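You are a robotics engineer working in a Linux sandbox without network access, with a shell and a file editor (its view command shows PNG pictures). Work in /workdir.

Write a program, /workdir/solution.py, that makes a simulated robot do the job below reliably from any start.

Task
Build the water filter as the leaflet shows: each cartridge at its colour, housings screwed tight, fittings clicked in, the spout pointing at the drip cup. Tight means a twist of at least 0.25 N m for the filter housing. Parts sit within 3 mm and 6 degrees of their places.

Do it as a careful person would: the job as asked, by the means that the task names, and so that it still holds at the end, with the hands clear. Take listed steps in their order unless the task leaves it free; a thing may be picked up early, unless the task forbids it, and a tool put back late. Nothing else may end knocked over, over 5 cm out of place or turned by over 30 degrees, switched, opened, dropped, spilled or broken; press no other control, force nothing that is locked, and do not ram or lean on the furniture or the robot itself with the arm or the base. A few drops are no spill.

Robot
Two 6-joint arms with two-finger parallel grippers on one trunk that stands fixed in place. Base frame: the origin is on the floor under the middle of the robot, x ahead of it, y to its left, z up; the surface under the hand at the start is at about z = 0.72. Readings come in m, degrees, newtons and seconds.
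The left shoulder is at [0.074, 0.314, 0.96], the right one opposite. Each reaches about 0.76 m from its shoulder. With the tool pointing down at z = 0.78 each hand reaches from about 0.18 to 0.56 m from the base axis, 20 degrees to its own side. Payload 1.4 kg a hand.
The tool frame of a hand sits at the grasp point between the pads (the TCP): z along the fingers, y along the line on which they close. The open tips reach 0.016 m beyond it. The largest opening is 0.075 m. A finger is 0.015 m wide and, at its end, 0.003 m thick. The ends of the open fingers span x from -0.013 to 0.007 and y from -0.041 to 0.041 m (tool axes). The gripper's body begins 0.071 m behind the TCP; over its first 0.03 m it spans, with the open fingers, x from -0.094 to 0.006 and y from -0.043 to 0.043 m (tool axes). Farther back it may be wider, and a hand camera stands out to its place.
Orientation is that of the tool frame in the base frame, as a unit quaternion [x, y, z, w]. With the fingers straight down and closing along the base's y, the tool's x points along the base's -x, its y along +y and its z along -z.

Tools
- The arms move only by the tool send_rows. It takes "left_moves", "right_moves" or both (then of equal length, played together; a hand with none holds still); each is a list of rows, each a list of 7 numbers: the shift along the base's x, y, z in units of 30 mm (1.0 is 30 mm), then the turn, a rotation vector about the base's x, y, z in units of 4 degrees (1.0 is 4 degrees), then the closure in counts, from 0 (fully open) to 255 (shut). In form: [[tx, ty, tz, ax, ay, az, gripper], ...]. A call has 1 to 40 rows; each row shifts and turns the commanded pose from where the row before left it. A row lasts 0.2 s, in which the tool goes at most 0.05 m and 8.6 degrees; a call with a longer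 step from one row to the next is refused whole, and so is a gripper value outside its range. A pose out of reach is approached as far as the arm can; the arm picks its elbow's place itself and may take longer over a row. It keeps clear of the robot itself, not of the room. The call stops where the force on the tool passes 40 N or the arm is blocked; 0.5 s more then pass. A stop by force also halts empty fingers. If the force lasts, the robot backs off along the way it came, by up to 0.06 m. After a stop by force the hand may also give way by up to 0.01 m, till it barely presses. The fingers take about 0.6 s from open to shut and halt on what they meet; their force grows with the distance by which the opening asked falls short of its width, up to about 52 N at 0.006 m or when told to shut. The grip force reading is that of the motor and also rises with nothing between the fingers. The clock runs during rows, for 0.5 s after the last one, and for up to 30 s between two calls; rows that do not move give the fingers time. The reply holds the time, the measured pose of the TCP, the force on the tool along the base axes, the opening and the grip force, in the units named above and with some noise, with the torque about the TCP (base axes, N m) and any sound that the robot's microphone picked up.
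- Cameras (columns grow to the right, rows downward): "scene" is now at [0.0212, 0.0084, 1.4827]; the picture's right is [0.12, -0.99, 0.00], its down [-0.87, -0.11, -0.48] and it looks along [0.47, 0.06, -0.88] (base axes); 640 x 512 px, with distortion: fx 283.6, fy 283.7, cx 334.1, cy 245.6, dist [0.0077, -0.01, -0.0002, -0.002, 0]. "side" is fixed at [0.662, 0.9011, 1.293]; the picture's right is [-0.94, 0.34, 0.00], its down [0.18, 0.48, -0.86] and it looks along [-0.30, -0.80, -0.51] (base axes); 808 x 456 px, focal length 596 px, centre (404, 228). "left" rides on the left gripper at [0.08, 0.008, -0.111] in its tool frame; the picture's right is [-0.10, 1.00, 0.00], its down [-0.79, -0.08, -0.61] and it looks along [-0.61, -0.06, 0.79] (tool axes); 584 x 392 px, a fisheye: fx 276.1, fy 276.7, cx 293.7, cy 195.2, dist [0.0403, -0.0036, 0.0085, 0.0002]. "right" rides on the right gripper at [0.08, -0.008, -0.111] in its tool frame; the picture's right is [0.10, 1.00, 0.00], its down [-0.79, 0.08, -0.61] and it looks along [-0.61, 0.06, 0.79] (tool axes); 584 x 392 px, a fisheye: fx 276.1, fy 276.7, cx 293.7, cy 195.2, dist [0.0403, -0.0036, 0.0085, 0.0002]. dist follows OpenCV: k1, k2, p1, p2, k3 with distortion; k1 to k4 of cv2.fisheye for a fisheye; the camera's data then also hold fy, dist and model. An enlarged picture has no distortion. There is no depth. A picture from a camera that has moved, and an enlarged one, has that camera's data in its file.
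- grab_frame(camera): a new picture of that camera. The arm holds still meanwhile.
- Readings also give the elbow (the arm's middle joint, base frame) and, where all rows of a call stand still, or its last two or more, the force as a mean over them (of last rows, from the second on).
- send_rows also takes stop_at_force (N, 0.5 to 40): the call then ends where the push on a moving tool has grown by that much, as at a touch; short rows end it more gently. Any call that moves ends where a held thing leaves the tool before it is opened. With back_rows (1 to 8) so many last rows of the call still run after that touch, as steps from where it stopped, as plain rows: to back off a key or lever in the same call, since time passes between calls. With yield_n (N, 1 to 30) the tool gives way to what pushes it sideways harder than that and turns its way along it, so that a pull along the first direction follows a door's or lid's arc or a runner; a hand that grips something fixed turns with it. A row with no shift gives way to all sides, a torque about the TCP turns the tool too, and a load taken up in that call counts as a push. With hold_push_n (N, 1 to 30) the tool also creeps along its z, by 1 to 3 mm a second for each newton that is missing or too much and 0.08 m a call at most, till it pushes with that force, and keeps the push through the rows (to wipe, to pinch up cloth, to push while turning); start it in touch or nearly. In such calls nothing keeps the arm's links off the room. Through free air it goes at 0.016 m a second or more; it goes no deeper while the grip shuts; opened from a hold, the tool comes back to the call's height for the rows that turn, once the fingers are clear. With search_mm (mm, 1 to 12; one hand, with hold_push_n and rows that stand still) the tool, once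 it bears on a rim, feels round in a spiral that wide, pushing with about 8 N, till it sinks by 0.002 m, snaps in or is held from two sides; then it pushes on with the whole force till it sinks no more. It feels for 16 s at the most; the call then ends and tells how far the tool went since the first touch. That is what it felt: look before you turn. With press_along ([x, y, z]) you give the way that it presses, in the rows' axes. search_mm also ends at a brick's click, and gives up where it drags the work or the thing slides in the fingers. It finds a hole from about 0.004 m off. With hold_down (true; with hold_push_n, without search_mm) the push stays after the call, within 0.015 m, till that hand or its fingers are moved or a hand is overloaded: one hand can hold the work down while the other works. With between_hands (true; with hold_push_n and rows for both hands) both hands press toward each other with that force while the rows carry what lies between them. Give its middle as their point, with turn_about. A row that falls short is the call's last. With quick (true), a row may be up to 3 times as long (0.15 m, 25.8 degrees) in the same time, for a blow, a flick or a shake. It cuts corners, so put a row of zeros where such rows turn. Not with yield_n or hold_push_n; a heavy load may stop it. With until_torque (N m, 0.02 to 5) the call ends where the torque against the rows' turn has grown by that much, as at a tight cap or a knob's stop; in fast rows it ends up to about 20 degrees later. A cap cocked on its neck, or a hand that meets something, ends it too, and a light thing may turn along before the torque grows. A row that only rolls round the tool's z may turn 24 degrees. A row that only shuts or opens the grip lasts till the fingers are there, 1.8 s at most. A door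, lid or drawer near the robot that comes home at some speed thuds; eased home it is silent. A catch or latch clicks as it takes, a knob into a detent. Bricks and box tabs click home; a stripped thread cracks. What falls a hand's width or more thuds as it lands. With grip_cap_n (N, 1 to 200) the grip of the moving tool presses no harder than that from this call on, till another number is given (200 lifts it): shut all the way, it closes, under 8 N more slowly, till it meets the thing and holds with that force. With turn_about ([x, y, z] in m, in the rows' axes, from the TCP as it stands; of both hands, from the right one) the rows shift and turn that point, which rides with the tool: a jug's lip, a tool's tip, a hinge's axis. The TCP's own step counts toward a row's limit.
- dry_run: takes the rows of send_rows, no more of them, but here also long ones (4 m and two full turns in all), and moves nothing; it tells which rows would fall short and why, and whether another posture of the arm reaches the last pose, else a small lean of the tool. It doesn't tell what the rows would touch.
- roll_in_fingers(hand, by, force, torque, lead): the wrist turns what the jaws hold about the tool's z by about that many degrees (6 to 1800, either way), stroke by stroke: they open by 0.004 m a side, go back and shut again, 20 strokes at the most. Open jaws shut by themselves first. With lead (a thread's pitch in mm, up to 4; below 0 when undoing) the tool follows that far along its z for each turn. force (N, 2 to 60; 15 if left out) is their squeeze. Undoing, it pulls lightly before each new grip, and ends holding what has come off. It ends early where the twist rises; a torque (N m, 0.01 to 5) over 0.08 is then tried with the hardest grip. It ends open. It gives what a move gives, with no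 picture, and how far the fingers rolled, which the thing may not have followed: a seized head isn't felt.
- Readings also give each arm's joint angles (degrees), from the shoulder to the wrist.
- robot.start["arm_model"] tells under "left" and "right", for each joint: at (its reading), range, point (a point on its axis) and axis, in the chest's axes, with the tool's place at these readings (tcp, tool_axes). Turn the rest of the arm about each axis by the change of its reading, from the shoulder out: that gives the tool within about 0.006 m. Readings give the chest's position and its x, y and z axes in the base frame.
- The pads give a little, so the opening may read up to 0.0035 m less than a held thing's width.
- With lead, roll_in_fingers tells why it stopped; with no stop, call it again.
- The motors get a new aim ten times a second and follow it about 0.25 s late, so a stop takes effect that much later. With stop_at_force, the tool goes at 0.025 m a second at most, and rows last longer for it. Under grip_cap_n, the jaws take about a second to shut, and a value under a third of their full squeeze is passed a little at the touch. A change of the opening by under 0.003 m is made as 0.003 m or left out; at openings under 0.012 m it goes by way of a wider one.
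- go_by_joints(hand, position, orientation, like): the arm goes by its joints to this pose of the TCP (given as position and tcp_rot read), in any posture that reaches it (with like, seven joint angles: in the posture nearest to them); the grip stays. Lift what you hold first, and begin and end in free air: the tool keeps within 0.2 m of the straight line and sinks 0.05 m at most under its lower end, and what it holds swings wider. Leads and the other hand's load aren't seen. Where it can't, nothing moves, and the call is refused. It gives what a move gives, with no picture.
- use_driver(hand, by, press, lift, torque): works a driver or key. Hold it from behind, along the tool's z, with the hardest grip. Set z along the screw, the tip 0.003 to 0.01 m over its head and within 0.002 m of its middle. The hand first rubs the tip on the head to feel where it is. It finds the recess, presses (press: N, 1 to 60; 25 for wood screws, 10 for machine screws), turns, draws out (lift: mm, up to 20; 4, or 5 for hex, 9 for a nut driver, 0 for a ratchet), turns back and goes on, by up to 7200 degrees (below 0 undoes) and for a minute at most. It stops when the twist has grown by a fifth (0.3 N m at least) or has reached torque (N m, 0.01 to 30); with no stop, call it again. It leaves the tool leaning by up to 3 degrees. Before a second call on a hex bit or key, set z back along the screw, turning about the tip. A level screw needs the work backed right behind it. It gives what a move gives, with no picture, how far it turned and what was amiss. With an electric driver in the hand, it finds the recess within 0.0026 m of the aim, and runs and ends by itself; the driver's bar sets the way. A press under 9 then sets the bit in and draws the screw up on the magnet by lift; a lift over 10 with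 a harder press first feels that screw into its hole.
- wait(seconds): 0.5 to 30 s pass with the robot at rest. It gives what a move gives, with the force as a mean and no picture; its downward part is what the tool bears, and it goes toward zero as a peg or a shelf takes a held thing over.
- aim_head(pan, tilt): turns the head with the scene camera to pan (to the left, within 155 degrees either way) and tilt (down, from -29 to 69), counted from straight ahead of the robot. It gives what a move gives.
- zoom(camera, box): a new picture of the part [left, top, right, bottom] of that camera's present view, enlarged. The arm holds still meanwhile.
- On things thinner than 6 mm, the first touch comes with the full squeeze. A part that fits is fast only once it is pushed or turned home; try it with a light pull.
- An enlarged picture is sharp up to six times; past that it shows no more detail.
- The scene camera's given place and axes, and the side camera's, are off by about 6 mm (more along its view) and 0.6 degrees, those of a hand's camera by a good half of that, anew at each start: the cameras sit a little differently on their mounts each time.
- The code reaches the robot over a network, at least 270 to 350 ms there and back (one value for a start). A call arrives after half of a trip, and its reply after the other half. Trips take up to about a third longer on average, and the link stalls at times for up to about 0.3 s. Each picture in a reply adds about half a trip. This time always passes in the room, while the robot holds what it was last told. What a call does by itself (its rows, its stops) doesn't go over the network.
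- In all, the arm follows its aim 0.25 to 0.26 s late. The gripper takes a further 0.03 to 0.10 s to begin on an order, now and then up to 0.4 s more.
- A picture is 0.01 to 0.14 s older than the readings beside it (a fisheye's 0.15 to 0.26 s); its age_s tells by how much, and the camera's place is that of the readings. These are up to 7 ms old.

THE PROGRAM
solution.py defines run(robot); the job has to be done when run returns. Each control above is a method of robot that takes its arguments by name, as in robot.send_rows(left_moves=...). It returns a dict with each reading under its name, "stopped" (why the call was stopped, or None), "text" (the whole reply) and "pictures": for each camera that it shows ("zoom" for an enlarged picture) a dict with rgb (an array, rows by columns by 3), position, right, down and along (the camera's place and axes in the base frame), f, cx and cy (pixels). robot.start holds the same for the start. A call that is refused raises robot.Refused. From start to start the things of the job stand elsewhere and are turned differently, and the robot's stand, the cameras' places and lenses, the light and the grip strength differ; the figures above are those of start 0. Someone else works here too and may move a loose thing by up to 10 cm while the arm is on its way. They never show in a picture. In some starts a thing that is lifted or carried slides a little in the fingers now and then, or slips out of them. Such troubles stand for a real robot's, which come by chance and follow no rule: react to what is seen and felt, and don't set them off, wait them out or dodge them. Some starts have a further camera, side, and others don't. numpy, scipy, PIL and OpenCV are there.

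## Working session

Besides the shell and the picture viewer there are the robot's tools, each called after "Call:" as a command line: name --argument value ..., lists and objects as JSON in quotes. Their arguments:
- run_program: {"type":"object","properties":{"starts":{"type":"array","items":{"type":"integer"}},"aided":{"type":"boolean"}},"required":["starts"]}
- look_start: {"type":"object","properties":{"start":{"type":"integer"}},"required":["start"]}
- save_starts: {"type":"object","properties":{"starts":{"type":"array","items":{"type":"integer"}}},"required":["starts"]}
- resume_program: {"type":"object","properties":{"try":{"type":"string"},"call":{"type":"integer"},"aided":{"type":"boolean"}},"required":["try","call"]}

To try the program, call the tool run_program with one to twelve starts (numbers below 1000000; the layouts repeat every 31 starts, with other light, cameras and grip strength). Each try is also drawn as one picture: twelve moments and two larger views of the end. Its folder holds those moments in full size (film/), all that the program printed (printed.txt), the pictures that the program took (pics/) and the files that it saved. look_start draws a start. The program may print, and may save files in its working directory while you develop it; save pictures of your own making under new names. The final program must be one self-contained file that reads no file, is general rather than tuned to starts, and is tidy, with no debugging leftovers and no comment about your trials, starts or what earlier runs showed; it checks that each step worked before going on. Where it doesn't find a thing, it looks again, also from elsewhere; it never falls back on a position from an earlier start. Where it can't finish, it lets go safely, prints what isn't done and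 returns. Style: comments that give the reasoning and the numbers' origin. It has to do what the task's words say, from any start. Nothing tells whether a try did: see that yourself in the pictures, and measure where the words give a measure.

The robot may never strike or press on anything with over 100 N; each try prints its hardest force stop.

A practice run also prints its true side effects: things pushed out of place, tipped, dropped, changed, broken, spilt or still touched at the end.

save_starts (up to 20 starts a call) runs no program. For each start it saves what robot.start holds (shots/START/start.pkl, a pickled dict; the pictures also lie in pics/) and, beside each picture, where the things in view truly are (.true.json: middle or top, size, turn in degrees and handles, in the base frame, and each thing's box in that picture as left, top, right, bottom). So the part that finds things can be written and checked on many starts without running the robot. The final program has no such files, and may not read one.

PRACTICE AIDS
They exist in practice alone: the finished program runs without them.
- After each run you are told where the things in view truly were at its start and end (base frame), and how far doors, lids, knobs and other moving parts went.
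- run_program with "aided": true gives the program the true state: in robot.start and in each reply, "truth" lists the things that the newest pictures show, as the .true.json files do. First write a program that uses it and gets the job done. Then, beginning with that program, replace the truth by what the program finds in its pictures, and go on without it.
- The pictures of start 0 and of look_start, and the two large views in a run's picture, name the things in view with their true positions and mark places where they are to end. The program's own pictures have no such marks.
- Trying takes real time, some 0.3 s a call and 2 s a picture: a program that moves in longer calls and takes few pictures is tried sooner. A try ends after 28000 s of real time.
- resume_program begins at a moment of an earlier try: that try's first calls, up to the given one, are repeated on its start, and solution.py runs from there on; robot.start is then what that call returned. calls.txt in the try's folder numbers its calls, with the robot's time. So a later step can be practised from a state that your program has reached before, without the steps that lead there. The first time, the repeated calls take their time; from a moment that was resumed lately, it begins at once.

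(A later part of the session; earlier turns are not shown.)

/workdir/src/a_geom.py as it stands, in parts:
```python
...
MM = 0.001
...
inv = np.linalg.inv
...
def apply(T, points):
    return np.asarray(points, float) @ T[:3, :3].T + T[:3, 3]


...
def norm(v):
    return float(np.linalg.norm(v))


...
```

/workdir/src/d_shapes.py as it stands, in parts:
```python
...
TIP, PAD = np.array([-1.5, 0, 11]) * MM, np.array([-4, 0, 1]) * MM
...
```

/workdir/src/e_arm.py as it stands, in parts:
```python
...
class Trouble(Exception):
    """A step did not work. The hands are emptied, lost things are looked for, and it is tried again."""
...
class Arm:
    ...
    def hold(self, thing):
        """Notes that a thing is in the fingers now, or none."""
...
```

```bash
cd /workdir && cat src/h_plan.py src/j_survey.py; cat dev/build.py; cat dev/hooks.py 2>/dev/null | head -150
```

```text
from g_find import *

# ----------------------------------------------------------------------------------------------
# Choosing grips. Where no one grip serves both where a thing is and where it is to go, it is put
# down on the table on the way, turned or stood up, and taken anew by either hand.
# ----------------------------------------------------------------------------------------------
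EASY = 3.5      # a move that costs less needs no stop on the way
STOP = 1.5      # what a stop costs


def rise_for(thing, T, tcp):
    """How far the hand has to come down from above, for fingertips and thing to be clear at first."""
    top = apply(T, thing.shape.corners)[:, 2].max()
    return np.maximum(top + 25 * MM - tcp[..., 2, 3], 35 * MM)


def spout_stands(block, count):
    return block.T @ poses(spin(2, np.arange(count) * 2 * np.pi / count), Z * BLOCK_TOP * MM)


class Planner:
    def __init__(self, world, arms):
        self.world, self.arms = world, list(arms)
        self.draw = np.random.default_rng(2)
        self.whim = 0.0     # noise on the costs, so that a step that failed is tried another way

    def grip_costs(self, thing, T, rise=0.0, allowed=True):
        """For each arm and grip of a thing at pose T: what its best turn costs, and which turn that is."""
        kind, before = thing.kind, thing.T
        costs = np.full((len(self.arms), len(kind.grips), len(kind.turns)), np.inf)
        thing.T = T
        for arm, row, mask in zip(self.arms, costs, np.broadcast_to(allowed, costs.shape[:2])):
            grips = [grip for grip, wanted in zip(kind.grips, mask) if wanted]
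            if grips:
                tcp = (T @ kind.turns @ np.array([grip.T for grip in grips])[:, None]).reshape(-1, 4, 4)
                opening = np.repeat([min(grip.width + SPARE, OPEN) for grip in grips], len(kind.turns))
                row[mask] = self.world.stance_costs(
                    arm, tcp, opening, np.maximum(rise_for(thing, T, tcp), rise)).reshape(len(grips), -1)
        thing.T = before
        costs += self.whim * self.draw.random(costs.shape)
        return costs.min(2), costs.argmin(2)

    def final_costs(self, thing, goal, rise, allowed=True):
        suits = np.array([grip.cost for grip in thing.kind.grips])
        return self.grip_costs(thing, goal, rise, allowed & np.isfinite(suits))[0] + suits

    def effort(self, thing, goal, rise):
        """A measure by which to take the easiest of several things first."""
        here = self.grip_costs(thing, thing.T)[0]
        return min((here + self.final_costs(thing, goal, rise, np.isfinite(here))).min(), EASY + STOP + here.min())

    def spare_rests(self, thing, spots=12):
        """Poses in which the thing could be left: on the roomiest parts of the table, or for the spout,
        which can't stand, in its block."""
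        if thing.kind is SPOUT:
            return list(spout_stands(self.world.of_kind(BLOCK)[0], 12))
        others = self.world.others(thing) + self.world.room[1:]
        grid = np.stack(np.meshgrid(np.arange(0.26, 0.55, 0.02), np.arange(-0.4, 0.45, 0.02), TABLE + 0.005), -1)
        grid = grid.reshape(-1, 3)
        room = self.world.distances(grid, others) + self.draw.random(len(grid)) * 0.01
        rests = []
        for _ in range(spots):
            spot = grid[np.argmax(room)] * [1, 1, 0] + Z * TABLE
            room[np.linalg.norm(grid - spot, axis=1) < 0.075] = -1
            for rest in thing.kind.rests:
                ways = headings(thing.kind, rest)
                for R in spin(2, ways[::len(ways) // 8 or 1] + self.draw.random()):
                    T = pose(R, spot - R @ apply(rest, thing.shape.centre) * [1, 1, 0]) @ rest
                    if self.world.distances(apply(T, thing.shape.skin[:, :3]), others).min() > 12 * MM:
                        rests.append(T)
        return rests

    def next_move(self, thing, lift, goal, rise):
        """The first move of the cheapest way to the goal: arm, grip, turn, and where to put the thing."""
        here, turns = self.grip_costs(thing, thing.T, lift)
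        there = self.final_costs(thing, goal, rise)
        first, target = here + there, goal
        if first.min() > EASY and np.isfinite(here).any() and np.isfinite(there).any():
            # The grips that serve at either end are enough for one stop; only two stops need them all.
            for allowed in (np.isfinite(here) | np.isfinite(there), True):
                rests = self.spare_rests(thing)
                costs = np.array([here] + [self.grip_costs(thing, T, allowed=allowed)[0] for T in rests] + [there])
                flat = costs.reshape(len(costs), -1)
                moves = np.array([(row + flat).min(1) for row in flat]) + STOP
                total, after = dijkstra(np.where(np.isfinite(moves), moves, 0), indices=len(flat) - 1,
                                        return_predecessors=True)
                note("stops", thing.kind.name, len(rests), total[0], after[0], after[after[0]] if after[0] >= 0 else -1)
                if np.isfinite(total[0]):
                    first, target = here + costs[after[0]], (rests + [goal])[after[0] - 1]
                    break
        if not np.isfinite(first.min()):
            raise Trouble("no grip serves" + " where it lies" * (not np.isfinite(here).any()))
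        a, g = np.unravel_index(np.argmin(first), first.shape)
        note("PLAN", thing.kind.name, first.min(), self.arms[a].hand, g, turns[a, g], target is goal, target[:3, 3])
        return self.arms[a], thing.kind.grips[g], thing.kind.turns[turns[a, g]], target
from i_hands import *

# ----------------------------------------------------------------------------------------------
# Getting to know the arms and the table, and finding things again
# ----------------------------------------------------------------------------------------------
# Postures whose pictures together cover the table, for the left arm and mirrored for the right one:
# x, y, z of the TCP, lean and bearing.
SURVEY = ((0.34, 0.10, 1.0, 15, -20), (0.24, 0.10, 0.98, 0, -20), (0.24, 0.30, 0.98, -10, 0),
          (0.35, 0.31, 1.0, 3, 12), (0.43, 0.30, 1.0, 20, 0), (0.44, 0.20, 1.02, 32, 10))
# What the leaflet lists, and what that stands in; tall things first, since they hide the others.
STOCK = [(kind, 1) for kind in CARTRIDGES[::-1]] + [(HOUSING, 3), (BLOCK, 1), (RING, 3), (CUP, 1), (DISC, 3), (GRID, 1),
                                                    (KNOB, 1), (NIPPLE, 1)]


class Surveyor(Hands):
    def sweep(self, arm, postures=SURVEY, scatter=0.0):
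        """Wide pictures from postures over the table."""
        s = SIDE[arm.hand]
        for posture in postures:
            x, y, z, lean, bearing = posture + scatter * self.draw.uniform(-1, 1, 5) * [0.05, 0.05, 0.01, 10, 25]
            q = arm.joints_for(pose(attitude(s * bearing * DEG, lean * DEG), [x, s * y, z]))
            if joint_room(q) > 0 and self.world.ease(arm, q[None], arm.opening).min() > 2:
                self.go(arm, q, 0.25)
                for left, right in ((-1.15, 0.05), (-0.05, 1.15)):
                    yield self.shoot(arm, apply(arm.tcp @ arm.mount, [[left, -0.95, 1], [right, 0.25, 1]]))

    def survey(self, scatter=0.0):
        arms = sorted(self.arms.values(), key=lambda arm: arm is not self.active)
        return [view for arm in arms for view in self.sweep(arm, scatter=scatter)]

    def wake(self):
        """Raises both arms and finds where each camera sits on its hand."""
        for arm in self.arms.values():
            arm.agree()
            done(arm.follow([waiting_posture(arm)]))
        for arm in self.arms.values():
            for _ in range(3):
                if arm.find_fingers():
                    break
                self.look_from_elsewhere(np.array([0.35, 0.25 * SIDE[arm.hand], TABLE]), 0.1, 0.3, 0.4)

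    def spot_base(self):
        """The base, by its blue label, as an arm that is not yet calibrated sees it."""
        for scatter in (0, 1, 1):
            for arm in self.arms.values():
                for q in self.viewpoints(arm, np.array([0.45, 0.02, TABLE]), 0.36, 0.46, 2 + scatter):
                    self.go(arm, q, 0.25)
                    view = self.shoot(arm, disc_round(np.array([0.45, 0.02, TABLE]), 0.22))
                    for group in filter(None, guesses(view, BASE)):
                        found = best_of(view, BASE.shape, group, arm.doubt(group[0][:3, 3]))
                        note("spot", found, found.T)
                        if found.support > 0.7 and found.share > 0.6:
                            return arm, [(view.q, view.side, inv(view.T) @ found.T, found.cov)]
        raise Trouble("the base is not found")

    def sight_base(self, arm, base, sightings):
        """Looks at the base from the eight postures that tell most about the arm's errors (each time
        the one that adds most information). Returns where this arm takes the base to be."""
        middle = base[:3, 3] + Z * 0.03
        postures = list(self.viewpoints(arm, middle, 0.25, 0.45, 150))
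        noise = np.repeat([0.6 * MM, 0.15 * DEG], 3)[:, None]
        gains = [J.T @ J for J in (arm.error_jacobian(q, 0, middle) / noise * ERROR_SIZE for q in postures)]
        known, chosen = np.eye(len(ERROR_SIZE)), []
        while len(sightings) < 8 and postures:
            while len(chosen) + len(sightings) < 8 and postures:
                k = int(np.argmax([np.linalg.slogdet(known + gain)[1] for gain in gains]))
                known += gains.pop(k)
                chosen.append(postures.pop(k))
            while chosen:
                self.go(arm, chosen.pop(int(np.argmin([norm(q - arm.q) for q in chosen]))), 0.25)
                view = self.shoot(arm, apply(base, BASE.shape.corners * 1.2))
                found = self.locate(view, Thing(BASE, base), 2 * arm.doubt(base[:3, 3]))
                note("cal", found, base)
                if found.support > 0.6 and found.share > 0.4:
                    sightings.append((view.q, view.side, inv(view.T) @ found.T, found.cov))
                    base = calibrate(arm, sightings, base, True)
        return base

    def learn_arms(self):
        """Calibrates both arms on the base, which is taken to stand midway between their verdicts."""
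        first, sightings = self.spot_base()
        seen = first.tcp @ first.mount @ sightings[0][2]
        base = calibrate(first, sightings, pose(spin(2, heading(seen[:3, 0])), [*seen[:2, 3], TABLE]) @ BASE.rests[0], True)
        records, verdicts = {arm: sightings if arm is first else [] for arm in self.arms.values()}, []
        for arm in sorted(records, key=lambda arm: arm is not first):
            base = self.sight_base(arm, base, records[arm])
            verdicts.append(base)
        base = nudged(verdicts[0], difference(verdicts[1], verdicts[0]) / 2)
        for arm, sightings in records.items():
            calibrate(arm, sightings, base, False)
        note("base at", base[:3, 3] / MM, heading(base[:3, 0]) / DEG, difference(*verdicts) / MM)
        self.base = Thing(BASE, base)
        self.world.things.append(self.base)

    def find_furniture(self, views):
        """The table's corner gives the walls and the neighbouring work place, which is kept clear of."""
        world = self.world
        corners = [pose(None, [x, y, TABLE]) for x in np.arange(0.15, 0.24, 0.01) for y in np.arange(-0.58, -0.4, 0.01)]
        table = find_among(views, TABLE_TOP, world.things, corners, 0.05)
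        if table is None:
            return False
        x, y, _ = table.T[:3, 3]
        boards = [pose(spin(2, turn * DEG), [x + dx, y + dy, TABLE]) @ LEAFLET.rests[0] for turn in (-5, -2, 1, 4)
                  for dx in np.arange(0.36, 0.425, 0.01) for dy in np.arange(0.45, 0.56, 0.015)]
        leaflet = find_among(views, LEAFLET, world.things, boards, 0.1)
        if leaflet is None:
            return False
        world.screens = [leaflet, Thing(LEAFLET, pose(None, [x + 0.385, y + 1.155, TABLE]) @ LEAFLET.rests[0]),
                         obstacle((0.15, 0.945, 0), (0.32, 2, 0.05), table.T)]
        world.room[2:] = [obstacle((-1, -1, 0), (2, y, 2)), obstacle((x + 0.58, -1, 0), (2, 2, 2)),
                          obstacle((0.05, 1.1, 0), (0.4, 2, 0.2), table.T)]
        return True

    def find_spout(self, views, known):
        for block in self.world.of_kind(BLOCK):
            spout = find_among(views, SPOUT, known, spout_stands(block, 72))
            if spout:
                turn = heading((inv(block.T) @ spout.T)[:3, 0])
                return [Thing(SPOUT, block.T @ pose(spin(2, turn), Z * BLOCK_TOP * MM), block)]
        return []

    def take_stock(self):
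        """Finds the furniture and all things, with more pictures from other places while any is missing."""
        world, views = self.world, []
        for scatter in (0, 1, 1):
            views += self.survey(scatter)
            for kind, count in STOCK:
                for _ in range(count):      # things that touch show as one patch, until one of them is known
                    lacking = count - len(world.of_kind(kind))
                    if lacking:
                        world.things += find(views, kind, world.others(None), lacking, (RACK_TOP, 0)[kind is not RING:])
            if not world.of_kind(SPOUT):
                world.things += self.find_spout(views, world.others(None))
            furnished = world.screens or self.find_furniture(views)
            missing = [kind.name for kind, count in STOCK + [(SPOUT, 1)] if len(world.of_kind(kind)) < count]
            if furnished and not missing:
                break
        else:
            raise Trouble("not found: " + ", ".join(missing or ["the table's corner and the leaflet"]))
        rack = find_among(views, RACK, world.others(None), [
            pose(R, [*ring.T[:2, 3], TABLE]) for ring in world.of_kind(RING) for R in spin(2, headings(RACK, np.eye(4)))])
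        world.things += [rack] if rack else []

    def find_again(self, thing):
        """Looks round the place where a thing was last seen, and then over the whole table."""
        views, spot = [], np.r_[thing.centre[:2], TABLE + 0.02]
        for stage in range(5):
            if stage < 3:
                views += [self.look_from_elsewhere(spot, 0.17)[1] for _ in range(2 - min(stage, 1))]
            else:
                views += self.survey(stage - 3)
            known = [t for t in self.world.others(thing) if t.holder is not thing and not t.lost]
            if thing.kind is SPOUT:
                found = self.find_spout(views, known)
            else:
                found = find(views, thing.kind, known) or find(views, thing.kind, known, 1, (6, 20, 36, 50), True)
            if found:
                self.world.move(thing, min(found[0].T @ thing.kind.turns, key=lambda T: norm(difference(T, thing.T)[3:])))
                thing.holder, thing.lost = found[0].holder, False
                return
        raise Trouble("the %s is not found" % thing.kind.name)
"""build.py [experiment.py|-] : concatenates src/*.py into solution.py; with an argument adds dev hooks, else strips notes"""
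import sys,glob,re,ast
parts=[]
for f in sorted(glob.glob('/workdir/src/*.py')):
    t=re.sub(r'^from [a-z]_\w+ import \*\n','',open(f).read(),flags=re.M).strip('\n')
    parts.append(t)
text='\n\n\n'.join(parts)+'\n'
if len(sys.argv)>1:
    text+='\n\n'+open('/workdir/dev/hooks.py').read()
    if sys.argv[1]!='-': text+='\n\n'+open(sys.argv[1]).read()
else:
    drop=set()
    for n in ast.walk(ast.parse(text)):
        if isinstance(n,ast.Expr) and isinstance(n.value,ast.Call) and getattr(n.value.func,'id','')=='note':
            drop|=set(range(n.lineno-1,n.end_lineno))
    text='\n'.join(l for i,l in enumerate(text.split('\n')) if i not in drop)
compile(text,'solution.py','exec')
open('/workdir/solution.py','w').write(text)
import pickle, time, os, sys, glob, traceback
np.set_printoptions(precision=2, suppress=True, linewidth=200)
cv2.setNumThreads(1)
U6=np.repeat([MM,DEG],3)
def dump(name,obj): pickle.dump(obj,open(name+'.pkl','wb'))
def pack(view): return dict(pic=dict(rgb=view.rgb,f=view.f,cx=view.centre[0]+.5,cy=view.centre[1]+.5),T=view.T)
class Spy:
    calls=0;t=0;log=[];pics=0;Refused=KeyError
    def __init__(s,robot): s._r=robot;s.start=robot.start;Spy.Refused=robot.Refused
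    def __getattr__(s,n):
        f=getattr(s._r,n)
        def g(**k):
            r=f(**k);Spy.calls+=1;Spy.t=r.get('time_s',Spy.t)
            if n=='send_rows' and (r['stopped'] or 'out of reach' in r['text'] or 'sound' in r or 'heard' in r['text']):
                note('REPLY',r['stopped'],{a:b for a,b in r.items() if not a.startswith(('left_','right_','chest','head','time','text','pictures','stopped','truth'))})
            return r
        return g
def note(*w):
    w=list(w)
    if len(w)>2 and isinstance(w[1],Fit):
        f=w[1];w[1:3]=['sup %.2f n %d sh %.2f'%(f.support,f.count,f.share),difference(f.T,w[2])/U6]
    w=[round(float(x),2) if isinstance(x,(float,np.floating)) else x for x in w]
    if w[0]=='grip': w[-1]=w[-1]/U6
    print('#%d %.0fs'%(Spy.calls,Spy.t),*w,file=open('notes.txt','a'))
_read=Arm.read
def _r(self,reply):
    _read(self,reply);self.reply=reply
Arm.read=_r
_send=Arm.send
def _s(self,aims,**k):
    a0,q0=self.aim,self.q;r=_send(self,aims,**k);pickle.dump(dict(call=Spy.calls,hand=self.hand,aim0=a0,q0=q0,aims=np.array(aims),aim=self.aim,q=self.q,force=self.force,torque=self.torque,opening=self.opening,squeeze=self.squeeze,held=self.held and self.held.kind.name,who=sys._getframe(1).f_code.co_name,stop=r),open('moves.pkl','ab'));return r
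Arm.send=_s
_vi=View.__init__
def _v(self,p,T): _vi(self,p,T);self.key=(p.get('position'),p.get('along'),p['f'])
View.__init__=_v
_locate=Hands.locate
def _l(self,view,thing,cov,T=None):
    f=_locate(self,view,thing,cov,T)
    if not hasattr(view,'marked'): view.marked=view.rgb[...,::-1].copy();view.marked[view.free==0]//=2;view.call=Spy.calls
    pickle.dump(dict(call=view.call,kind=thing.kind.name,viewT=view.T,f=view.f,key=view.key,free=np.packbits(view.free[::2,::2]),T0=thing.T if T is None else T,cov=cov,T=f.T,sup=f.support,who=sys._getframe(1).f_code.co_name,covers=[(t.kind.name,t.T) for t in self.world.things if t is not thing]),open('fits.pkl','ab'))
    o=Outline(view,thing.shape,f.T,most=1000)
    if o.count:
        gap,clear=o.match(2*o.grain)
        for u,g,c in zip(o.pixels,gap,clear): cv2.circle(view.marked,tuple((u*16).astype(int).tolist()),16,(0,255,0) if abs(g)<1.2*o.grain and c>.25 else (255,0,255),-1,cv2.LINE_AA,4)
    os.makedirs('fits',exist_ok=True);cv2.imwrite('fits/%04d.jpg'%view.call,view.marked)
    return f
Hands.locate=_l
class _P(pickle.Pickler):
    def persistent_id(s,o):
        if isinstance(o,Spy): return 'robot'
        if o is Spy.Refused: return 'refused'
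        if isinstance(o,Kind) and o.name in KINDS_BY_NAME: return 'K'+o.name
        if isinstance(o,Shape):
            for k in KINDS_BY_NAME.values():
                if k.shape is o: return 'S'+k.name
        if isinstance(o,type) and o.__name__ in globals() and globals()[o.__name__] is o and o.__module__==Arm.__module__: return 'C'+o.__name__
KINDS_BY_NAME={k.name:k for k in [v for v in list(globals().values()) if isinstance(v,Kind)]+CARTRIDGES}
def checkpoint(job,tag):
    for a in job.arms.values(): a.reply=None;a.heard=''
    os.makedirs('ck',exist_ok=True)
    with open('ck/%04d.pkl'%Spy.calls,'wb') as f: _P(f).dump((Spy.calls,job))
    note('CHECKPOINT',tag,'cpu %.0f'%time.process_time())
def restore(robot,path):
    class U(pickle.Unpickler):
        def persistent_load(s,p): return robot if p=='robot' else (robot.Refused if robot else KeyError) if p=='refused' else globals()[p[1:]] if p[0]=='C' else KINDS_BY_NAME[p[1:]] if p[0]=='K' else KINDS_BY_NAME[p[1:]].shape
    Spy.calls,job=U(open(glob.glob('/workdir/runs/'+path)[0],'rb')).load()
    return job

at=lambda x,y,z,yaw=0: pose(spin(2,yaw*DEG),np.array([x,y,z])*MM)
RESUME=None;UNTIL=None;SAVE_VIEWS=True
_persist=Job.persist
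def _p(self,step,*a):
    tag=step.__name__
    if tag=='advance': x=next(x for x in self.seats if not x.done);tag='%s %s %d'%('screw' if x.placed else 'install',x.kind.name,x.T[0,3]/MM)
    if tag in self.__dict__.setdefault('_done',set()): return
    checkpoint(self,tag)
    if UNTIL and UNTIL in tag: raise SystemExit
    r=_persist(self,step,*a)
    if ' ' not in tag: self._done.add(tag)
    return r
Job.persist=_p
_survey=Surveyor.survey
def _sv(self,*a,**k):
    V=_survey(self,*a,**k)
    if SAVE_VIEWS: dump('survey_%04d'%Spy.calls,[dict(pack(v),free=np.packbits(v.free)) for v in V])
    return V
Surveyor.survey=_sv
_run=run
def run(robot):
    global Job
    robot=Spy(robot);J=Job
    if RESUME:
        job=restore(robot,RESUME);Job=lambda r:job
    try: _run(robot)
    except SystemExit: pass
    except Exception:
        note(traceback.format_exc());print(traceback.format_exc()[-400:])
    Job=J
    note('END cpu %.0f'%time.process_time());print('calls',Spy.calls,'troubles',open('notes.txt').read().count('TROUBLE'))
```

```bash
cd /workdir && cat src/d_shapes.py
```

```text
from b_kin import *
from c_fit import *

# ----------------------------------------------------------------------------------------------
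# The things of the job. Sizes (mm) are those at which the edges meet close pictures of them.
# ----------------------------------------------------------------------------------------------
TABLE = 0.72
COLLAR_X, COLLAR_Y, DECK, COLLAR_TOP, POST_TOP = (-88, 0, 88), 30, 35.3, 52.9, 59.9
SOCKET_Y, SHELF, FRAME_X, FRAME_Y, FRAME_TOP = -49.9, 13.5, -37, -50.55, 18.6
SOCKETS = {"nipple": (-112, 32.05, 5.25), "spout": (45, 44.05, 6.25), "knob": (112, 32.05, 5.25)}  # x, top, bore
STEM, SPOUT_STEM, CAP_TOP, PIN_TOP, BLOCK_TOP, RACK_TOP = 14, 18.2, 105, 115, 23.1, 12


def base_shape():
    s = Shape(3, 20)
    for x, mix, colour in zip(COLLAR_X, (BLUE, DARK, ORANGE), (NAVY, BLACK, CLAY)):
        s.patch(x - 24, x + 24, -16.4, -3.3, DECK + 0.7, mix)
        s.paint(np.array([[x + u, v, DECK] for u in range(-18, 19, 4) for v in (-13, -10, -7)]), Z, colour)
        s.top_rim(20.95, COLLAR_TOP, -1, BRIGHT, BRIGHT, (x, COLLAR_Y))
        s.top_rim(3.64, POST_TOP, 1, NONE, BRIGHT, (x, COLLAR_Y))
        s.drum(24.1, DECK, COLLAR_TOP, bore=20.8, at=(x, COLLAR_Y))
        s.drum(5, DECK, POST_TOP - 1, at=(x, COLLAR_Y))
    for x, top, bore in SOCKETS.values():
        s.top_rim(bore, top - 1, -1, BRIGHT, BRIGHT, (x, SOCKET_Y))
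        s.top_rim(10.9, top, 1, ANY, BRIGHT, (x, SOCKET_Y))
        s.flank((x, SOCKET_Y, SHELF + 3), (x, SOCKET_Y, top), 10.9, 10.9, DARK)
        s.drum(10.9, SHELF, top - 1, at=(x, SOCKET_Y))
    s.spacing = 6
    s.line((-135, 79.6, 34), (135, 79.6, 34), Z, Y, BRIGHT)
    s.line((-135, -79.7, 12.9), (135, -79.7, 12.9), Z, -Y, BRIGHT)
    middle = np.array([FRAME_X, FRAME_Y, FRAME_TOP])
    for k in (1, -1):
        s.line((k * 139.5, -15, 34), (k * 139.5, 75, 34), Z, k * X, BRIGHT)
        s.line((k * 139.5, -75, 12.9), (k * 139.5, -25, 12.9), Z, k * X, BRIGHT)
        s.line(middle + (k * 40.1, -22, 0), middle + (k * 40.1, 22, 0), Z, -k * X, BRIGHT, BRIGHT, k * X)
        s.line(middle + (-36, k * 25.7, 0), middle + (36, k * 25.7, 0), Z, -k * Y, BRIGHT, BRIGHT, k * Y)
    s.paint(np.array([[x, y, z] for x in range(-130, 131, 20) for y, z in ((70, DECK), (-65, SHELF))]), Z, WHITE)
    s.box((-139, -20, 0), (139, 79, DECK))
    s.box((-139, -79, 0), (139, 0, SHELF - 1))
    return s.close()


def ring_shape():
    s = Shape(2.5, 8)
    s.lathe(RED, (24.4, 3.15), (24.4, .85), (25.25, 0), (27.7, 0), (28.55, .85), (28.55, 3.15), (27.7, 4),
            (25.25, 4), (24.4, 3.15), (24.4, .85))
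    s.drum(28.5, 0, 4, RUBBER, bore=24.4)
    return s.close()


def cartridge_shape(mix, colour):
    s = Shape(2.5)
    s.flank((0, 0, 7), (0, 0, 98), 18.2, 18.2, mix)
    s.band(18.2, 7, mix, 1)
    s.band(18.8, 97.9, mix, -1)
    s.top_rim(18.85, CAP_TOP, 1, ANY, ANY)
    s.rim(18.8, 0, (0, -1), (1, 0), ANY, NONE, (-1, 1))
    s.flank((0, 0, CAP_TOP + 1), (0, 0, PIN_TOP - 2), 4.85, 4.85, ANY)
    s.top_rim(3.7, PIN_TOP, 1, NONE, BRIGHT)
    s.drum(18, 0, 7)
    s.drum(18, 7, 98, colour)
    s.drum(18.7, 98, CAP_TOP, WHITE)
    s.drum(4.3, CAP_TOP, PIN_TOP)
    return s.close()


def disc_shape():
    s = Shape(2, 9)
    s.lathe(GREEN, (0, 0), (21.95, 0), (22.75, .8), (22.75, 9), (21.95, 9.8), (0, 9.8))
    s.top_rim(5.6, 9.3, -1, BRIGHT, BRIGHT)
    s.drum(22.75, 0, 9.3, LEAF, bore=5.6)
    return s.close()


def housing_shape():
    s = Shape(3, 14)
    s.lathe(BLUE, (24.8, 0), (28.65, 0), (28.65, 22.7), (26.7, 22.7))
    s.lathe(BLUE, (26.7, 24), (26.7, 110), (26.2, 119), (23.2, 125), (17, 129), (0, 130))
    s.rim(24.8, 0, (0, -1), (-1, 0), NONE, BRIGHT, (1, 0))
    s.top_rim(28.65, 22.7, 1, NONE, ANY)
    s.drum(26.7, 22, 116, GLASS)
    s.drum(22, 116, 129, GLASS)
    s.pitch, s.clarity = 7, 0.8
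    s.drum(28.6, 0, 21.8, NAVY, bore=24.8)
    return s.close()


def cup_shape():
    s = Shape(2.5, stretch=(35.1, 20.6))
    s.lathe(DARK, (-5, 0), (1.2, 0), (2.55, .36), (3.55, 1.35), (3.9, 2.7), (3.9, 18.7), (3.35, 20), (2.05, 20.55),
            (-5, 20.55))
    for k in (1, -1):
        s.line((-33, k * 21.75, 20.05), (33, k * 21.75, 20.05), Z, -k * Y, BRIGHT, BRIGHT, k * Y)
        s.line((k * 36.6, -19, 20.05), (k * 36.6, 19, 20.05), Z, -k * X, BRIGHT, BRIGHT, k * X)
        s.box((-37, k * 23 - 1.4, 1), (37, k * 23 + 1.4, 19.5), BLACK)
        s.box((k * 37.6 - 1.4, -22.5, 1), (k * 37.6 + 1.4, 22.5, 19.5), BLACK)
    return s.close()


def grid_shape():
    s = Shape(3.1)
    bars = np.linspace(-33.05, 33.05, 8)
    for k in (1, -1):
        s.line((-35, k * 20.4, 12), (35, k * 20.4, 12), Z, k * Y, BRIGHT, BRIGHT, -k * Y)
        s.line((-35, k * 20.4, 0), (35, k * 20.4, 0), -Z, k * Y, ANY)
        s.line((k * 2.95, -8, 25.9), (k * 2.95, 8, 25.9), Z, k * X, ANY, BRIGHT, -k * X)
        s.line((-2, k * 8.9, 25.9), (2, k * 8.9, 25.9), Z, k * Y, ANY, BRIGHT, -k * Y)
        for x in bars:
            s.line((x + k * 1.94, -16, 11.85), (x + k * 1.94, 16, 11.85), Z, k * X, BRIGHT, BRIGHT, -k * X)
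        for x in bars[:-1]:
            s.line((x + 3, k * 16.7, 12), (x + 6.4, k * 16.7, 12), Z, -k * Y, BRIGHT, BRIGHT, k * Y)
        s.box((-35, k * 18.4 - 2, 0), (35, k * 18.4 + 2, 12), METAL)
    s.box((-35, -17, 9), (35, 17, 11.8), BARS)
    s.box((-2.95, -8.9, 12), (2.95, 8.9, 25.9))
    s.twins = [pose(None, X * k * (bars[1] - bars[0]) * MM) for k in (1, -1)]
    return s.close()


def stem(s, r, length):
    """The stem of a fitting; its shoulder is the fitting's origin."""
    s.lathe(ANY, (0, -length), (r - 1, -length), (r, 1 - length), (r, -0.5))
    s.drum(r - 0.3, 0.3 - length, 0, METAL)


def knob_shape():
    s = Shape(1.5, 7)
    stem(s, 5, STEM)
    s.lathe(BLUE, (5, 0), (13.93, 0), (13.93, 18.9), (11.6, 22.2), (0, 22.2))
    s.drum(13.93, 0, 18.9, NAVY)
    s.drum(11.6, 18.9, 22.2, NAVY)
    return s.close()


def nipple_shape():
    s = Shape(1.5, 6)
    stem(s, 5, STEM)
    s.lathe(YELLOW, (5, 0), (10, 0), (10, 22), (5.9, 25), (5.9, 30), (7, 31), (4.9, 38.3), (0, 38.3))
    s.drum(10, 0, 22, BRASS)
    s.drum(5.3, 22, 38, BRASS)
    return s.close()


def spout_shape():
    """The outlet lies along x."""
    s = Shape(2)
    stem(s, 6.15, SPOUT_STEM)
    bend = [(28.4 - 28.4 * np.cos(a), 0, 85 + 28.4 * np.sin(a)) for a in np.linspace(0, np.pi, 13)]
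    path = [(0, 0, 28)] + bend + [(56.8, 0, 70)]
    for p, q in zip(path, path[1:]):
        s.flank(p, q, 4.7, 4.7, ANY)
    s.rim(9.7, 22.6, (0.7, 0.7), (1, 0), ANY, ANY, (-1, 0))
    s.flank((0, 0, 1), (0, 0, 21), 9.7, 9.7, ANY)
    s.rim(9.7, 0, (0, -1), (1, 0), ANY, NONE, (-1, 1))
    s.drum(9.7, 0, 22.6, METAL)
    s.drum(4.7, 22.6, 88, METAL)
    s.drum(4.7, 70, 88, METAL, at=(56.8, 0))
    for p in bend[1::2]:
        s.box(np.subtract(p, 3.5), np.add(p, 3.5), METAL)
    s.clarity = 0.85
    return s.close()


def block_shape():
    s = Shape(4)
    for k in (1, -1):
        s.line((-98.4, k * 20, BLOCK_TOP), (98.4, k * 20, BLOCK_TOP), Z, k * Y, ANY, BRIGHT, -k * Y)
        s.line((k * 98.4, -20, BLOCK_TOP), (k * 98.4, 20, BLOCK_TOP), Z, k * X, ORANGE, BRIGHT, -k * X)
        s.top_rim(5.55, BLOCK_TOP, -1, BRIGHT, BRIGHT, (k * 75.3, 0))
    s.outline_box(100.2, 30, 0, 2.8, ORANGE)
    s.box((-98.4, -20, 0), (98.4, 20, BLOCK_TOP), CLAY)
    s.box((-100.2, -30, 0), (100.2, 30, 2.8))
    s.twins = [pose(None, X * k * MM) for k in (-20, -10, 10, 20)]
    return s.close()


def rack_shape():
    s = Shape(6)
    s.outline_box(124, 17.5, 0, 4, ORANGE)
    s.box((-124, -17.5, 0), (124, 17.5, 4), CLAY)
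    for k in (1, -1):
        s.patch(-124, 124, 12 * k - 3, 12 * k + 3, 12, BRIGHT)
        s.box((-124, 12 * k - 3, 4), (124, 12 * k + 3, 12))
    return s.close()


def leaflet_shape():
    """The board stands along z and faces -x; its stand is behind it."""
    s = Shape(8, 40)
    for p, q, out in (((-211, 1), (211, 1), -Z), ((-211, 302), (211, 302), Z),
                      ((-211, 1), (-211, 302), -Y), ((211, 1), (211, 302), Y)):
        s.line((0, *p), (0, *q), -X, -X, NONE, BRIGHT, -out)
    s.paint(np.array([[0, y, z] for y in range(-200, 201, 40) for z in (5, 105, 295)]), -X, WHITE)
    s.box((0, -211, 0), (60, 211, 302))
    return s.close()


def table_shape():
    """Its origin is the front corner by the side wall; the gaps at the walls look dark."""
    s = Shape(8)
    for p, q, inner in (((0, 0), (580, 0), Y), ((0, 0), (0, 1000), X), ((580, 0), (580, 1000), -X)):
        s.line((*p, 0), (*q, 0), Z, Z, NONE, BRIGHT, inner)
    s.box((0, 0, -30), (580, 2000, 0))
    return s.close()


def finger_shape(opening):
    """Edges of the fingers that their own camera sees, in the tool frame."""
    s = Shape(1.5)
    h, face = opening / MM / 2 + 0.3, (0.6, 0, -0.8)
    for k in (1, -1):
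        for p, q, inner in (((-9.1, 0, 13), (-32.1, 0, -20), k * Y), ((5.6, 3.23, 12), (7.6, 5.52, -10), -k * Y),
                            ((7.6, 9.49, -22), (8.6, 16.78, -42), -k * Y), ((5, 0.8, 16), (5, 2.05, 16), -Z)):
            s.line(*((x, k * (h + y), z) for x, y, z in (p, q)), face, face, NONE, DARK, inner)
    s.box((-30, -1, -60), (-28, 1, -58))
    return s.close()


# Grips are poses of the TCP in the thing's frame. The pads' place that takes the thing lies at the
# very tip for low things and deeper for tall ones, which need a long line of contact.
TIP, PAD = np.array([-1.5, 0, 11]) * MM, np.array([-4, 0, 1]) * MM


class Grip:
    """cost: how ill it suits the final placing; infinite if it only serves to move the thing about."""

    def __init__(self, point, width, lean, bearing=0, anchor=TIP, cost=0.0, roll=0):
        R = attitude(bearing * DEG, lean * DEG, roll * DEG)
        self.T = pose(R, np.multiply(point, MM) - R @ anchor)
        self.width, self.cost = width * MM, cost


def low_grips(x, y, z, width, bearing=0, cost=0.0):
    """Grips at any useful lean whose fingertips reach down to height z."""
    return [Grip((x, y, z + 5 * np.cos(lean * DEG) + 6 * abs(np.sin(lean * DEG))), width, lean, bearing, cost=cost)
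            for lean in range(-20, 61, 10)]


def side_grips(heights, width, anchor, least=np.inf):
    """Grips across a round thing that stands or lies. Under a lean of `least` the camera would not
    see past the thing to where it is to go. Leans near 55 suit both a lying and a standing thing."""
    return [Grip((0, 0, z), width, lean, anchor=anchor,
                 cost=max(0, (least + 20 - lean) / 30) if least <= lean <= 90 else np.inf)
            for z in heights for lean in (-130, -110, -90, -70, -50, -20, 0, 20, 30, 40, 50, 55, 60, 70, 80, 90, 110, 130)]


def end_grips(low, high):
    """Grips on the two ends of a short thing, for when its sides are barred."""
    return [Grip((0, 0, (low + high) / 2), high - low, 90, cost=np.inf, roll=roll) for roll in (90, -90)]


def standing(height=0.0):
    return pose(None, Z * height * MM)


def lying(radius):
    return pose(spin(1, np.pi / 2), Z * radius * MM)


class Kind:
    """colour: that by which it is spotted; rests: the ways it can lie on the table; turns: how many
    turns about its z look alike; squeeze and weight in N."""

    def __init__(self, name, shape, colour=None, rests=(), turns=1, grips=(), squeeze=0.0, weight=0.1):
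        self.name, self.shape, self.colour, self.rests = name, shape, colour, rests
        self.grips, self.squeeze, self.weight = grips, squeeze, weight
        self.turns = poses(spin(2, np.arange(turns) * 2 * np.pi / turns), np.zeros(3))
        self.round = turns == ROUND


ROUND = 36
TABLE_TOP = Kind("table", table_shape())
LEAFLET = Kind("leaflet", leaflet_shape(), rests=[pose(spin(1, 28 * DEG))])
BASE = Kind("base", base_shape(), NAVY, [standing(0.7)])
BLOCK = Kind("block", block_shape(), CLAY, [standing()], 2)
RACK = Kind("rack", rack_shape(), CLAY, [standing()], 2)
# A ring squashes at the lightest squeeze across it, so it is taken by its wall.
RING = Kind("seal ring", ring_shape(), RUBBER, [standing()], ROUND,
            low_grips(0, 26.5, 0.7, 4.1) + low_grips(0, -26.5, 0.7, 4.1), 20)
CARTRIDGES = [Kind(name + " cartridge", cartridge_shape(mix, colour), colour, [standing(), lying(18.7)], ROUND,
                   side_grips((60, 80), 36, PAD, 30), 25, 1.0)
              for name, mix, colour in (("sediment", BLUE, NAVY), ("carbon", DARK, BLACK), ("ceramic", ORANGE, CLAY))]
DISC = Kind("spacer disc", disc_shape(), LEAF, [standing()], ROUND, low_grips(0, 0, 2, 45.5), 20)
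HOUSING = Kind("housing", housing_shape(), NAVY, [standing(), lying(28.65)], ROUND,
               side_grips((75, 100), 53.4, PAD, 40) + side_grips((45, 90), 53.4, TIP), 25, 1.0)
CUP = Kind("drip cup", cup_shape(), BLACK, [standing()], 2,
           low_grips(0, 0, 9, 49) + low_grips(0, 22.9, 8, 3.2, cost=0.3) + low_grips(0, -22.9, 8, 3.2, cost=0.3)
           + low_grips(37.5, 0, 8, 3.2, 90, 0.3) + low_grips(-37.5, 0, 8, 3.2, 90, 0.3), 12)
GRID = Kind("drip grid", grid_shape(), BARS, [standing()], 2,
            low_grips(0, 0, 15, 5.9, 90) + low_grips(0, 0, 15, 17.8, cost=0.4), 20)
KNOB = Kind("knob", knob_shape(), NAVY, [lying(13.93), pose(spin(1, np.pi), Z * 22.2 * MM)], ROUND,
            side_grips([12], 27.9, TIP, 20) + side_grips([-9], 10, TIP) + end_grips(-STEM, 22.2), 45)
NIPPLE = Kind("inlet nipple", nipple_shape(), BRASS, [lying(10)], ROUND,
              side_grips([15], 20, TIP, 20) + side_grips([-9], 10, TIP) + end_grips(-STEM, 38.3), 45)
SPOUT = Kind("spout", spout_shape(), None, [], 1,
             [Grip((0, 0, z), 9.8, lean, bearing, PAD, cost + abs(np.sin(bearing * DEG)) / 2)
              for z, cost in ((50, 0), (75, 0.1), (92, 0.6)) for lean in range(-20, 71, 10) for bearing in range(0, 360, 30)], 50)
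```

```bash
cd /workdir && ./e <<'E'
sub('e','''            if reply["stopped"] or "out of reach" in reply["text"]:
''','''            if self.held and "left the tool" in str(reply["stopped"]):
                self.drop()
            if reply["stopped"] or "out of reach" in reply["text"]:
''')
sub('e','''    def grip(self, width, **options):
''','''    def drop(self):
        """Notes that the held thing has gone from the fingers, somewhere below them."""
        self.held.T, self.held.lost = self.tcp @ self.in_hand, True
        self.hold(None)

    def grip(self, width, **options):
''')
sub('k','''                arm.held.lost = True
                arm.hold(None)
''','''                arm.drop()
''')
sub('i','''        if found.support < 0.4 and found.count > 15:
            raise Trouble("it is not seen in the fingers")
''','''        slid = norm(apply(found.T @ inv(thing.T), apply(tcp, TIP)) - apply(tcp, TIP))
        if found.support < 0.4 and found.count > 15 or slid > 15 * MM:
            raise Trouble("it is not seen in the fingers")
''')
E
grep -h "REPLY" runs/032*/notes.txt | head -5; python3 dev/build.py - && cat src/g_find.py
```

```text
#132 285s REPLY stopped in row 6 (left hand): the held thing left the tool; the commanded pose is now the measured one {"left joints allow a turn about the tool's z of": [150.0, -90.0]}
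from f_world import *

# ----------------------------------------------------------------------------------------------
# Finding things in pictures: patches of colour suggest poses, and edges confirm them
# ----------------------------------------------------------------------------------------------
# Hue (the angle of log R/G and log B/G, taken against the table's grey) and its tolerance.
HUES = {NAVY: (136, 35), CLAY: (-45, 20), RUBBER: (-5, 18), LEAF: (-132, 30), BRASS: (-80, 14)}
FOUND, SURE = 0.55, 0.88    # scores from which a thing counts as found, and no better pose is sought


def colour_masks(view):
    """For each colour, the pixels that may have it."""
    if not view.masks:
        log = cv2.GaussianBlur(view.log, (0, 0), 1)
        pixels = np.mgrid[4:view.size[0]:8, 4:view.size[1]:8].reshape(2, -1).T
        x, y, _ = view.at_height(pixels, TABLE).T
        on_table = (x > 0.2) & (x < 0.6) & (y > -0.45) & (y < 0.6) & (view.free[pixels[:, 1], pixels[:, 0]] > 0)
        log = log - np.median(log[tuple(pixels[on_table | (on_table.sum() < 200), ::-1].T)], 0)
        red, blue, light = log[..., 0] - log[..., 1], log[..., 2] - log[..., 1], log.mean(2)
        hue, vivid = np.arctan2(blue, red), np.hypot(red, blue) > 0.22
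        masks = {colour: vivid & (np.abs(wrap(hue - centre * DEG)) < tolerance * DEG)
                 for colour, (centre, tolerance) in HUES.items()}
        stripes = np.abs(light - cv2.GaussianBlur(light, (0, 0), 3))
        masks.update({WHITE: ~vivid & (light > 0), BLACK: ~vivid & (light < -0.5), GLASS: blue - red > 0.06,
                      BARS: cv2.blur(np.minimum(stripes, 0.15) * ~vivid, (21, 21)) > 0.05})
        view.masks = {colour: mask & (view.free > 0) for colour, mask in masks.items()}
    return view.masks


def colour_match(view, shape, T):
    """The share of a shape's visible skin that has its colour in the picture, over all its colours."""
    skin, eye = shape.skin, apply(inv(T), view.eye)
    skin = skin[((eye - skin[:, :3]) * skin[:, 3:6]).sum(1) > 0]
    skin = skin[~shape.hides(eye, skin[:, :3], -MM, glass=True)]
    points = apply(T, skin[:, :3])
    shown = view.shows(points)
    u, v = view.project(points[shown]).round().astype(int).T
    colours = skin[shown, 6]
    shares = [mask[v, u][colours == c].mean() for c, mask in colour_masks(view).items() if np.any(colours == c)]
    return float(np.mean(shares)) if shares else 1.0


def likeness(views, shape, T):
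    """A quick measure of how well a pose suits the edges in some pictures, forgiving a few pixels."""
    outlines = [outline for outline in (Outline(view, shape, T, most=80) for view in views) if outline.count >= 8]
    steps = np.concatenate([outline.steps(outline.pixels[:, None], 2)[:, 0] for outline in outlines] + [np.zeros(5)])
    return float((steps / (steps + 2 * HALF_STEP)).mean())


def headings(kind, rest):
    """Turns about the vertical that look different, so close that no edge moves more than 10 mm."""
    upright = abs(rest[2, 2]) > 0.99
    if upright and kind.round:
        return np.zeros(1)
    period = 2 * np.pi / (len(kind.turns) if upright else 1)
    reach = np.ptp(apply(rest, kind.shape.corners)[:, :2], axis=0).max() * 0.7
    return np.linspace(0, period, max(12, int(period * reach / 0.010)), endpoint=False)


def guesses(view, kind, known=(), levels=(0,)):
    """For each patch of a kind's colour and each of its rests, on the table or at some level (mm) above
    it, the poses that would explain the patch."""
    mask = colour_masks(view)[kind.colour].astype(np.uint8)
    for thing in known:
        points = apply(thing.T, thing.shape.skin[thing.shape.skin[:, 6] == kind.colour, :3])
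        if len(points) and np.all((points - view.eye) @ view.T[:3, 2] > 0.03):
            hull = cv2.convexHull(view.project(points).astype(np.int32))
            cv2.polylines(cv2.fillConvexPoly(mask, hull, 0), [hull], True, 0, 5)
    mask = cv2.morphologyEx(cv2.morphologyEx(mask, cv2.MORPH_CLOSE, np.ones((5, 5))), cv2.MORPH_OPEN, np.ones((3, 3)))
    skin = kind.shape.skin[kind.shape.skin[:, 6] == kind.colour]
    for contour in cv2.findContours(mask, cv2.RETR_EXTERNAL, cv2.CHAIN_APPROX_SIMPLE)[0]:
        patch = cv2.moments(cv2.convexHull(contour))
        if patch["m00"] < 100:
            continue
        centre = np.array([patch["m10"], patch["m01"]]) / patch["m00"]
        for rest in [standing(level) @ rest for level in levels for rest in kind.rests]:
            middle = apply(rest, skin[:, :3]).mean(0)
            place = view.at_height(centre, TABLE + middle[2])
            if not (0.12 < place[0] < 0.8 and -0.56 < place[1] < 0.62 and view.shows(place[None])[0]):
                continue
            group = []
            for R in spin(2, headings(kind, rest)):
                T = pose(R, place - R @ middle) @ rest
                area = cv2.contourArea(cv2.convexHull(view.project(apply(T, skin[:, :3])).astype(np.float32)))
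                if 0.3 * area < patch["m00"] < 4 * area:
                    group.append(T)
            yield group


def rested(kind, T):
    """A pose set square on the table or the rack, unless it is too far from that to be a reading's error."""
    for rest in kind.rests:
        axis, centre = T[:3, 2], apply(T, kind.shape.centre)
        square = unit(axis * [1, 1, 0]) * norm(rest[:2, 2]) + Z * rest[2, 2]
        if axis @ square > np.cos(6 * DEG):
            level = turned(T, swing(axis, square), centre)
            for height in TABLE + rest[2, 3] + np.array([0, RACK_TOP]) * MM:
                if abs(height - level[2, 3]) < 5.5 * MM:
                    return shifted(level, Z * (height - level[2, 3]))
    return T


def about_centre(shape, T, shift, turn):
    """Covariance of a pose whose shape may have shifted, and turned about its middle."""
    M = about(T[:3, 3], apply(T, shape.centre))
    return M @ spread(np.multiply(shift, MM), np.multiply(turn, DEG)) @ M.T


def confirm(views, shape, T, least=0.35, keep=0.6):
    """Fits a pose in every view that shows at least that share of it. Returns a score and the mean
    pose. Unknown things may stand in the way, so only the better views are kept."""
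    cov, results = about_centre(shape, T, [3, 3, 1.5], [2, 2, 3]), []
    for view in views:
        found = refine(view, shape, T, T, cov)
        if found.share > least and found.count >= 15:
            results.append((found.support * colour_match(view, shape, found.T) ** 0.5, found))
    results = sorted(results, key=lambda result: -result[0])[:max(2, int(keep * len(results)))]
    if not results:
        return 0.0, T
    weights = [score ** 4 * inv(found.cov + cov / 9) + 1e-6 * np.eye(6) for score, found in results]
    nudge = np.linalg.solve(sum(weights), sum(w @ difference(found.T, T) for w, (_, found) in zip(weights, results)))
    return np.mean([score for score, _ in results]) - 0.1 / len(results) ** 2, nudged(T, nudge)


def best_of(view, shape, group, doubt=0.0):
    """The best fit that starts from the likeliest poses of a group."""
    group = sorted(group, key=lambda T: -likeness([view], shape, T) - 0.5 * colour_match(view, shape, T))[:2]
    return max((fit(view, shape, T, about_centre(shape, T, [5, 5, 1], [1, 1, 8]) + doubt) for T in group),
               key=lambda found: found.support)


def cover(views, things):
    for view in views:
        view.covers = [(t.shape, t.T, 1.5 * MM) for t in things]


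def find(views, kind, known, count=1, levels=(0,), tumbled=False):
    """Up to `count` things of a kind that the views show besides the known ones. A tumbled thing may
    lie on others at any slant."""
    cover(views, known)
    finds = []

    def taken(T, things):
        points = apply(T, kind.shape.skin[::3, :3])
        return any(norm(t.centre - apply(T, kind.shape.centre)) < 15 * MM
                   or np.mean(t.shape.distance(apply(inv(t.T), points)) < -3 * MM) > 0.15 for t in things)

    def better_than(least):
        things = []
        for score, thing in sorted(finds, key=lambda f: -f[0]):
            if score > least and not taken(thing.T, things):
                things.append(thing)
        return things[:count]

    for view in views:
        for group in filter(None, guesses(view, kind, known + better_than(SURE), levels)):
            sure = better_than(SURE)
            if len(sure) < count:
                found = best_of(view, kind.shape, group, about_centre(kind.shape, group[0], [4, 4, 7], 13) * tumbled)
                if found.support > 0.45 and not taken(found.T, known + sure):
                    score, T = confirm(views, kind.shape, found.T)
                    finds.append((score, Thing(kind, rested(kind, T))))
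                    note("find", kind.name, score, finds[-1][1].centre, T[:3, 2])
    return better_than(FOUND)


def find_among(views, kind, known, group, least=0.35):
    """The thing near the one of some rough poses that suits all views best; None if none does."""
    cover(views, known)
    finds = []
    for T in sorted(group, key=lambda T: -likeness(views, kind.shape, T))[:8]:
        finds.append(confirm(views, kind.shape, confirm(views, kind.shape, T, least)[1], least, 1))
    score, T = max(finds, key=lambda f: f[0])
    note("among", kind.name, score, T[:3, 3], heading(T[:3, 0]) / DEG, [(round(float(s), 2), round(heading(T[:3, 0]) / DEG)) for s, T in finds])
    return Thing(kind, rested(kind, T)) if score > FOUND else None
```

Call:
run_program --starts '[0,13]'

```text
start 0: the program ran to its end; ended at 7038 s after 3615 calls; force stops 1, the hardest at 40 N; side effects: filter inlet is still touched; picture: runs/033_start0/film.png
truly, at the start (base frame, m): water filter base middle [0.483, 0.079, 0.75], turned -94.0 degrees; seal ring middle [0.312, 0.158, 0.734], turned -81.0 degrees; sediment cartridge middle [0.304, 0.233, 0.777], turned 176.0 degrees; spacer disc middle [0.322, -0.364, 0.725], turned -51.0 degrees; seal ring middle [0.326, 0.071, 0.734], turned -81.0 degrees; carbon cartridge middle [0.484, 0.269, 0.777], turned -87.0 degrees; spacer disc middle [0.408, -0.328, 0.725], turned 30.0 degrees; seal ring middle [0.339, -0.015, 0.734], turned -81.0 degrees; ceramic cartridge middle [0.578, 0.317, 0.777], turned 89.0 degrees; spacer disc middle [0.502, -0.12, 0.725], turned 43.0 degrees; drip cup middle [0.264, -0.138, 0.73], turned -113.0 degrees; drip grid middle [0.282, 0.417, 0.733], turned 81.0 degrees; filter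 housing middle [0.355, 0.361, 0.785], turned -84.0 degrees; filter housing middle [0.463, 0.343, 0.785], turned -71.0 degrees; filter housing middle [0.663, 0.407, 0.748], turned -4.0 degrees; inlet nipple middle [0.606, -0.161, 0.73], turned 82.0 degrees
truly, at the end (base frame, m): water filter base middle [0.456, 0.068, 0.755], turned -97.0 degrees; seal ring middle [0.475, -0.024, 0.761], turned 127.0 degrees; sediment cartridge middle [0.501, 0.151, 0.816], turned 99.0 degrees; spacer disc middle [0.483, -0.023, 0.868], turned 66.0 degrees; seal ring middle [0.486, 0.065, 0.761], turned 177.0 degrees; carbon cartridge middle [0.49, 0.064, 0.816], turned -133.0 degrees; spacer disc middle [0.493, 0.064, 0.868], turned 97.0 degrees; seal ring middle [0.498, 0.151, 0.761], turned -152.0 degrees; ceramic cartridge middle [0.479, -0.023, 0.816], turned 93.0 degrees; spacer disc middle [0.505, 0.151, 0.868], turned 73.0 degrees; drip cup middle [0.411, 0.111, 0.752], turned -97.0 degrees; drip grid middle [0.412, 0.11, 0.759], turned 83.0 degrees; filter housing middle [0.491, 0.064, 0.827], turned -158.0 degrees; filter housing middle [0.479, -0.023, 0.827], turned -145.0 degrees; filter housing middle [0.502, 0.151, 0.827], turned 155.0 degrees; inlet nipple middle [0.422, 0.186, 0.772], turned 119.0 degrees
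Stopped: no room to put it down
Stopped: no room to put it down
Not done: inlet nipple, knob, spout
calls 3615 troubles 28

start 13: the program ran to its end; ended at 4763 s after 2311 calls; force stops 0; side effects: filter inlet is still touched; filter spacer does not stay where it was left; picture: runs/033_start13/film.png
truly, at the start (base frame, m): water filter base middle [0.413, -0.031, 0.75], turned -82.0 degrees; seal ring middle [0.218, 0.054, 0.734], turned -80.0 degrees; sediment cartridge middle [0.321, 0.212, 0.777], turned 31.0 degrees; spacer disc middle [0.202, -0.355, 0.725], turned 9.0 degrees; seal ring middle [0.233, -0.033, 0.734], turned -80.0 degrees; carbon cartridge middle [0.462, 0.227, 0.777], turned 70.0 degrees; spacer disc middle [0.503, -0.458, 0.725], turned -56.0 degrees; seal ring middle [0.249, -0.119, 0.734], turned -80.0 degrees; ceramic cartridge middle [0.583, 0.242, 0.777], turned 74.0 degrees; spacer disc middle [0.523, -0.31, 0.725], turned -86.0 degrees; drip cup middle [0.216, -0.218, 0.73], turned 6.0 degrees; drip grid middle [0.227, 0.182, 0.733], turned 84.0 degrees; filter housing middle [0.27, 0.309, 0.748], turned 163.0 degrees; filter housing middle [0.397, 0.339, 0.748], turned 33.0 degrees; filter housing middle [0.529, 0.342, 0.748], turned 152.0 degrees; inlet nipple middle [0.329, -0.198, 0.73], turned 171.0 degrees
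truly, at the end (base frame, m): water filter base middle [0.399, 0.018, 0.76], turned -56.0 degrees; seal ring middle [0.376, 0.107, 0.768], turned 151.0 degrees; sediment cartridge middle [0.381, 0.109, 0.823], turned 10.0 degrees; spacer disc middle [0.484, -0.035, 0.87], turned -10.0 degrees; seal ring middle [0.424, 0.035, 0.765], turned 8.0 degrees; carbon cartridge middle [0.429, 0.036, 0.821], turned -5.0 degrees; spacer disc middle [0.386, 0.111, 0.875], turned 22.0 degrees; seal ring middle [0.473, -0.039, 0.763], turned -132.0 degrees; ceramic cartridge middle [0.479, -0.037, 0.818], turned 58.0 degrees; spacer disc middle [0.434, 0.038, 0.873], turned 8.0 degrees; drip cup middle [0.374, -0.022, 0.787], turned 17.0 degrees; drip grid middle [0.386, -0.038, 0.783], turned 141.0 degrees; filter housing middle [0.381, 0.109, 0.834], turned 101.0 degrees; filter housing middle [0.48, -0.036, 0.829], turned -176.0 degrees; filter housing middle [0.43, 0.037, 0.832], turned -135.0 degrees; inlet nipple middle [0.296, 0.083, 0.782], turned -11.0 degrees
Stopped: no room to put it down
Stopped: no room to put it down
Not done: inlet nipple, knob, spout
calls 2311 troubles 23
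```

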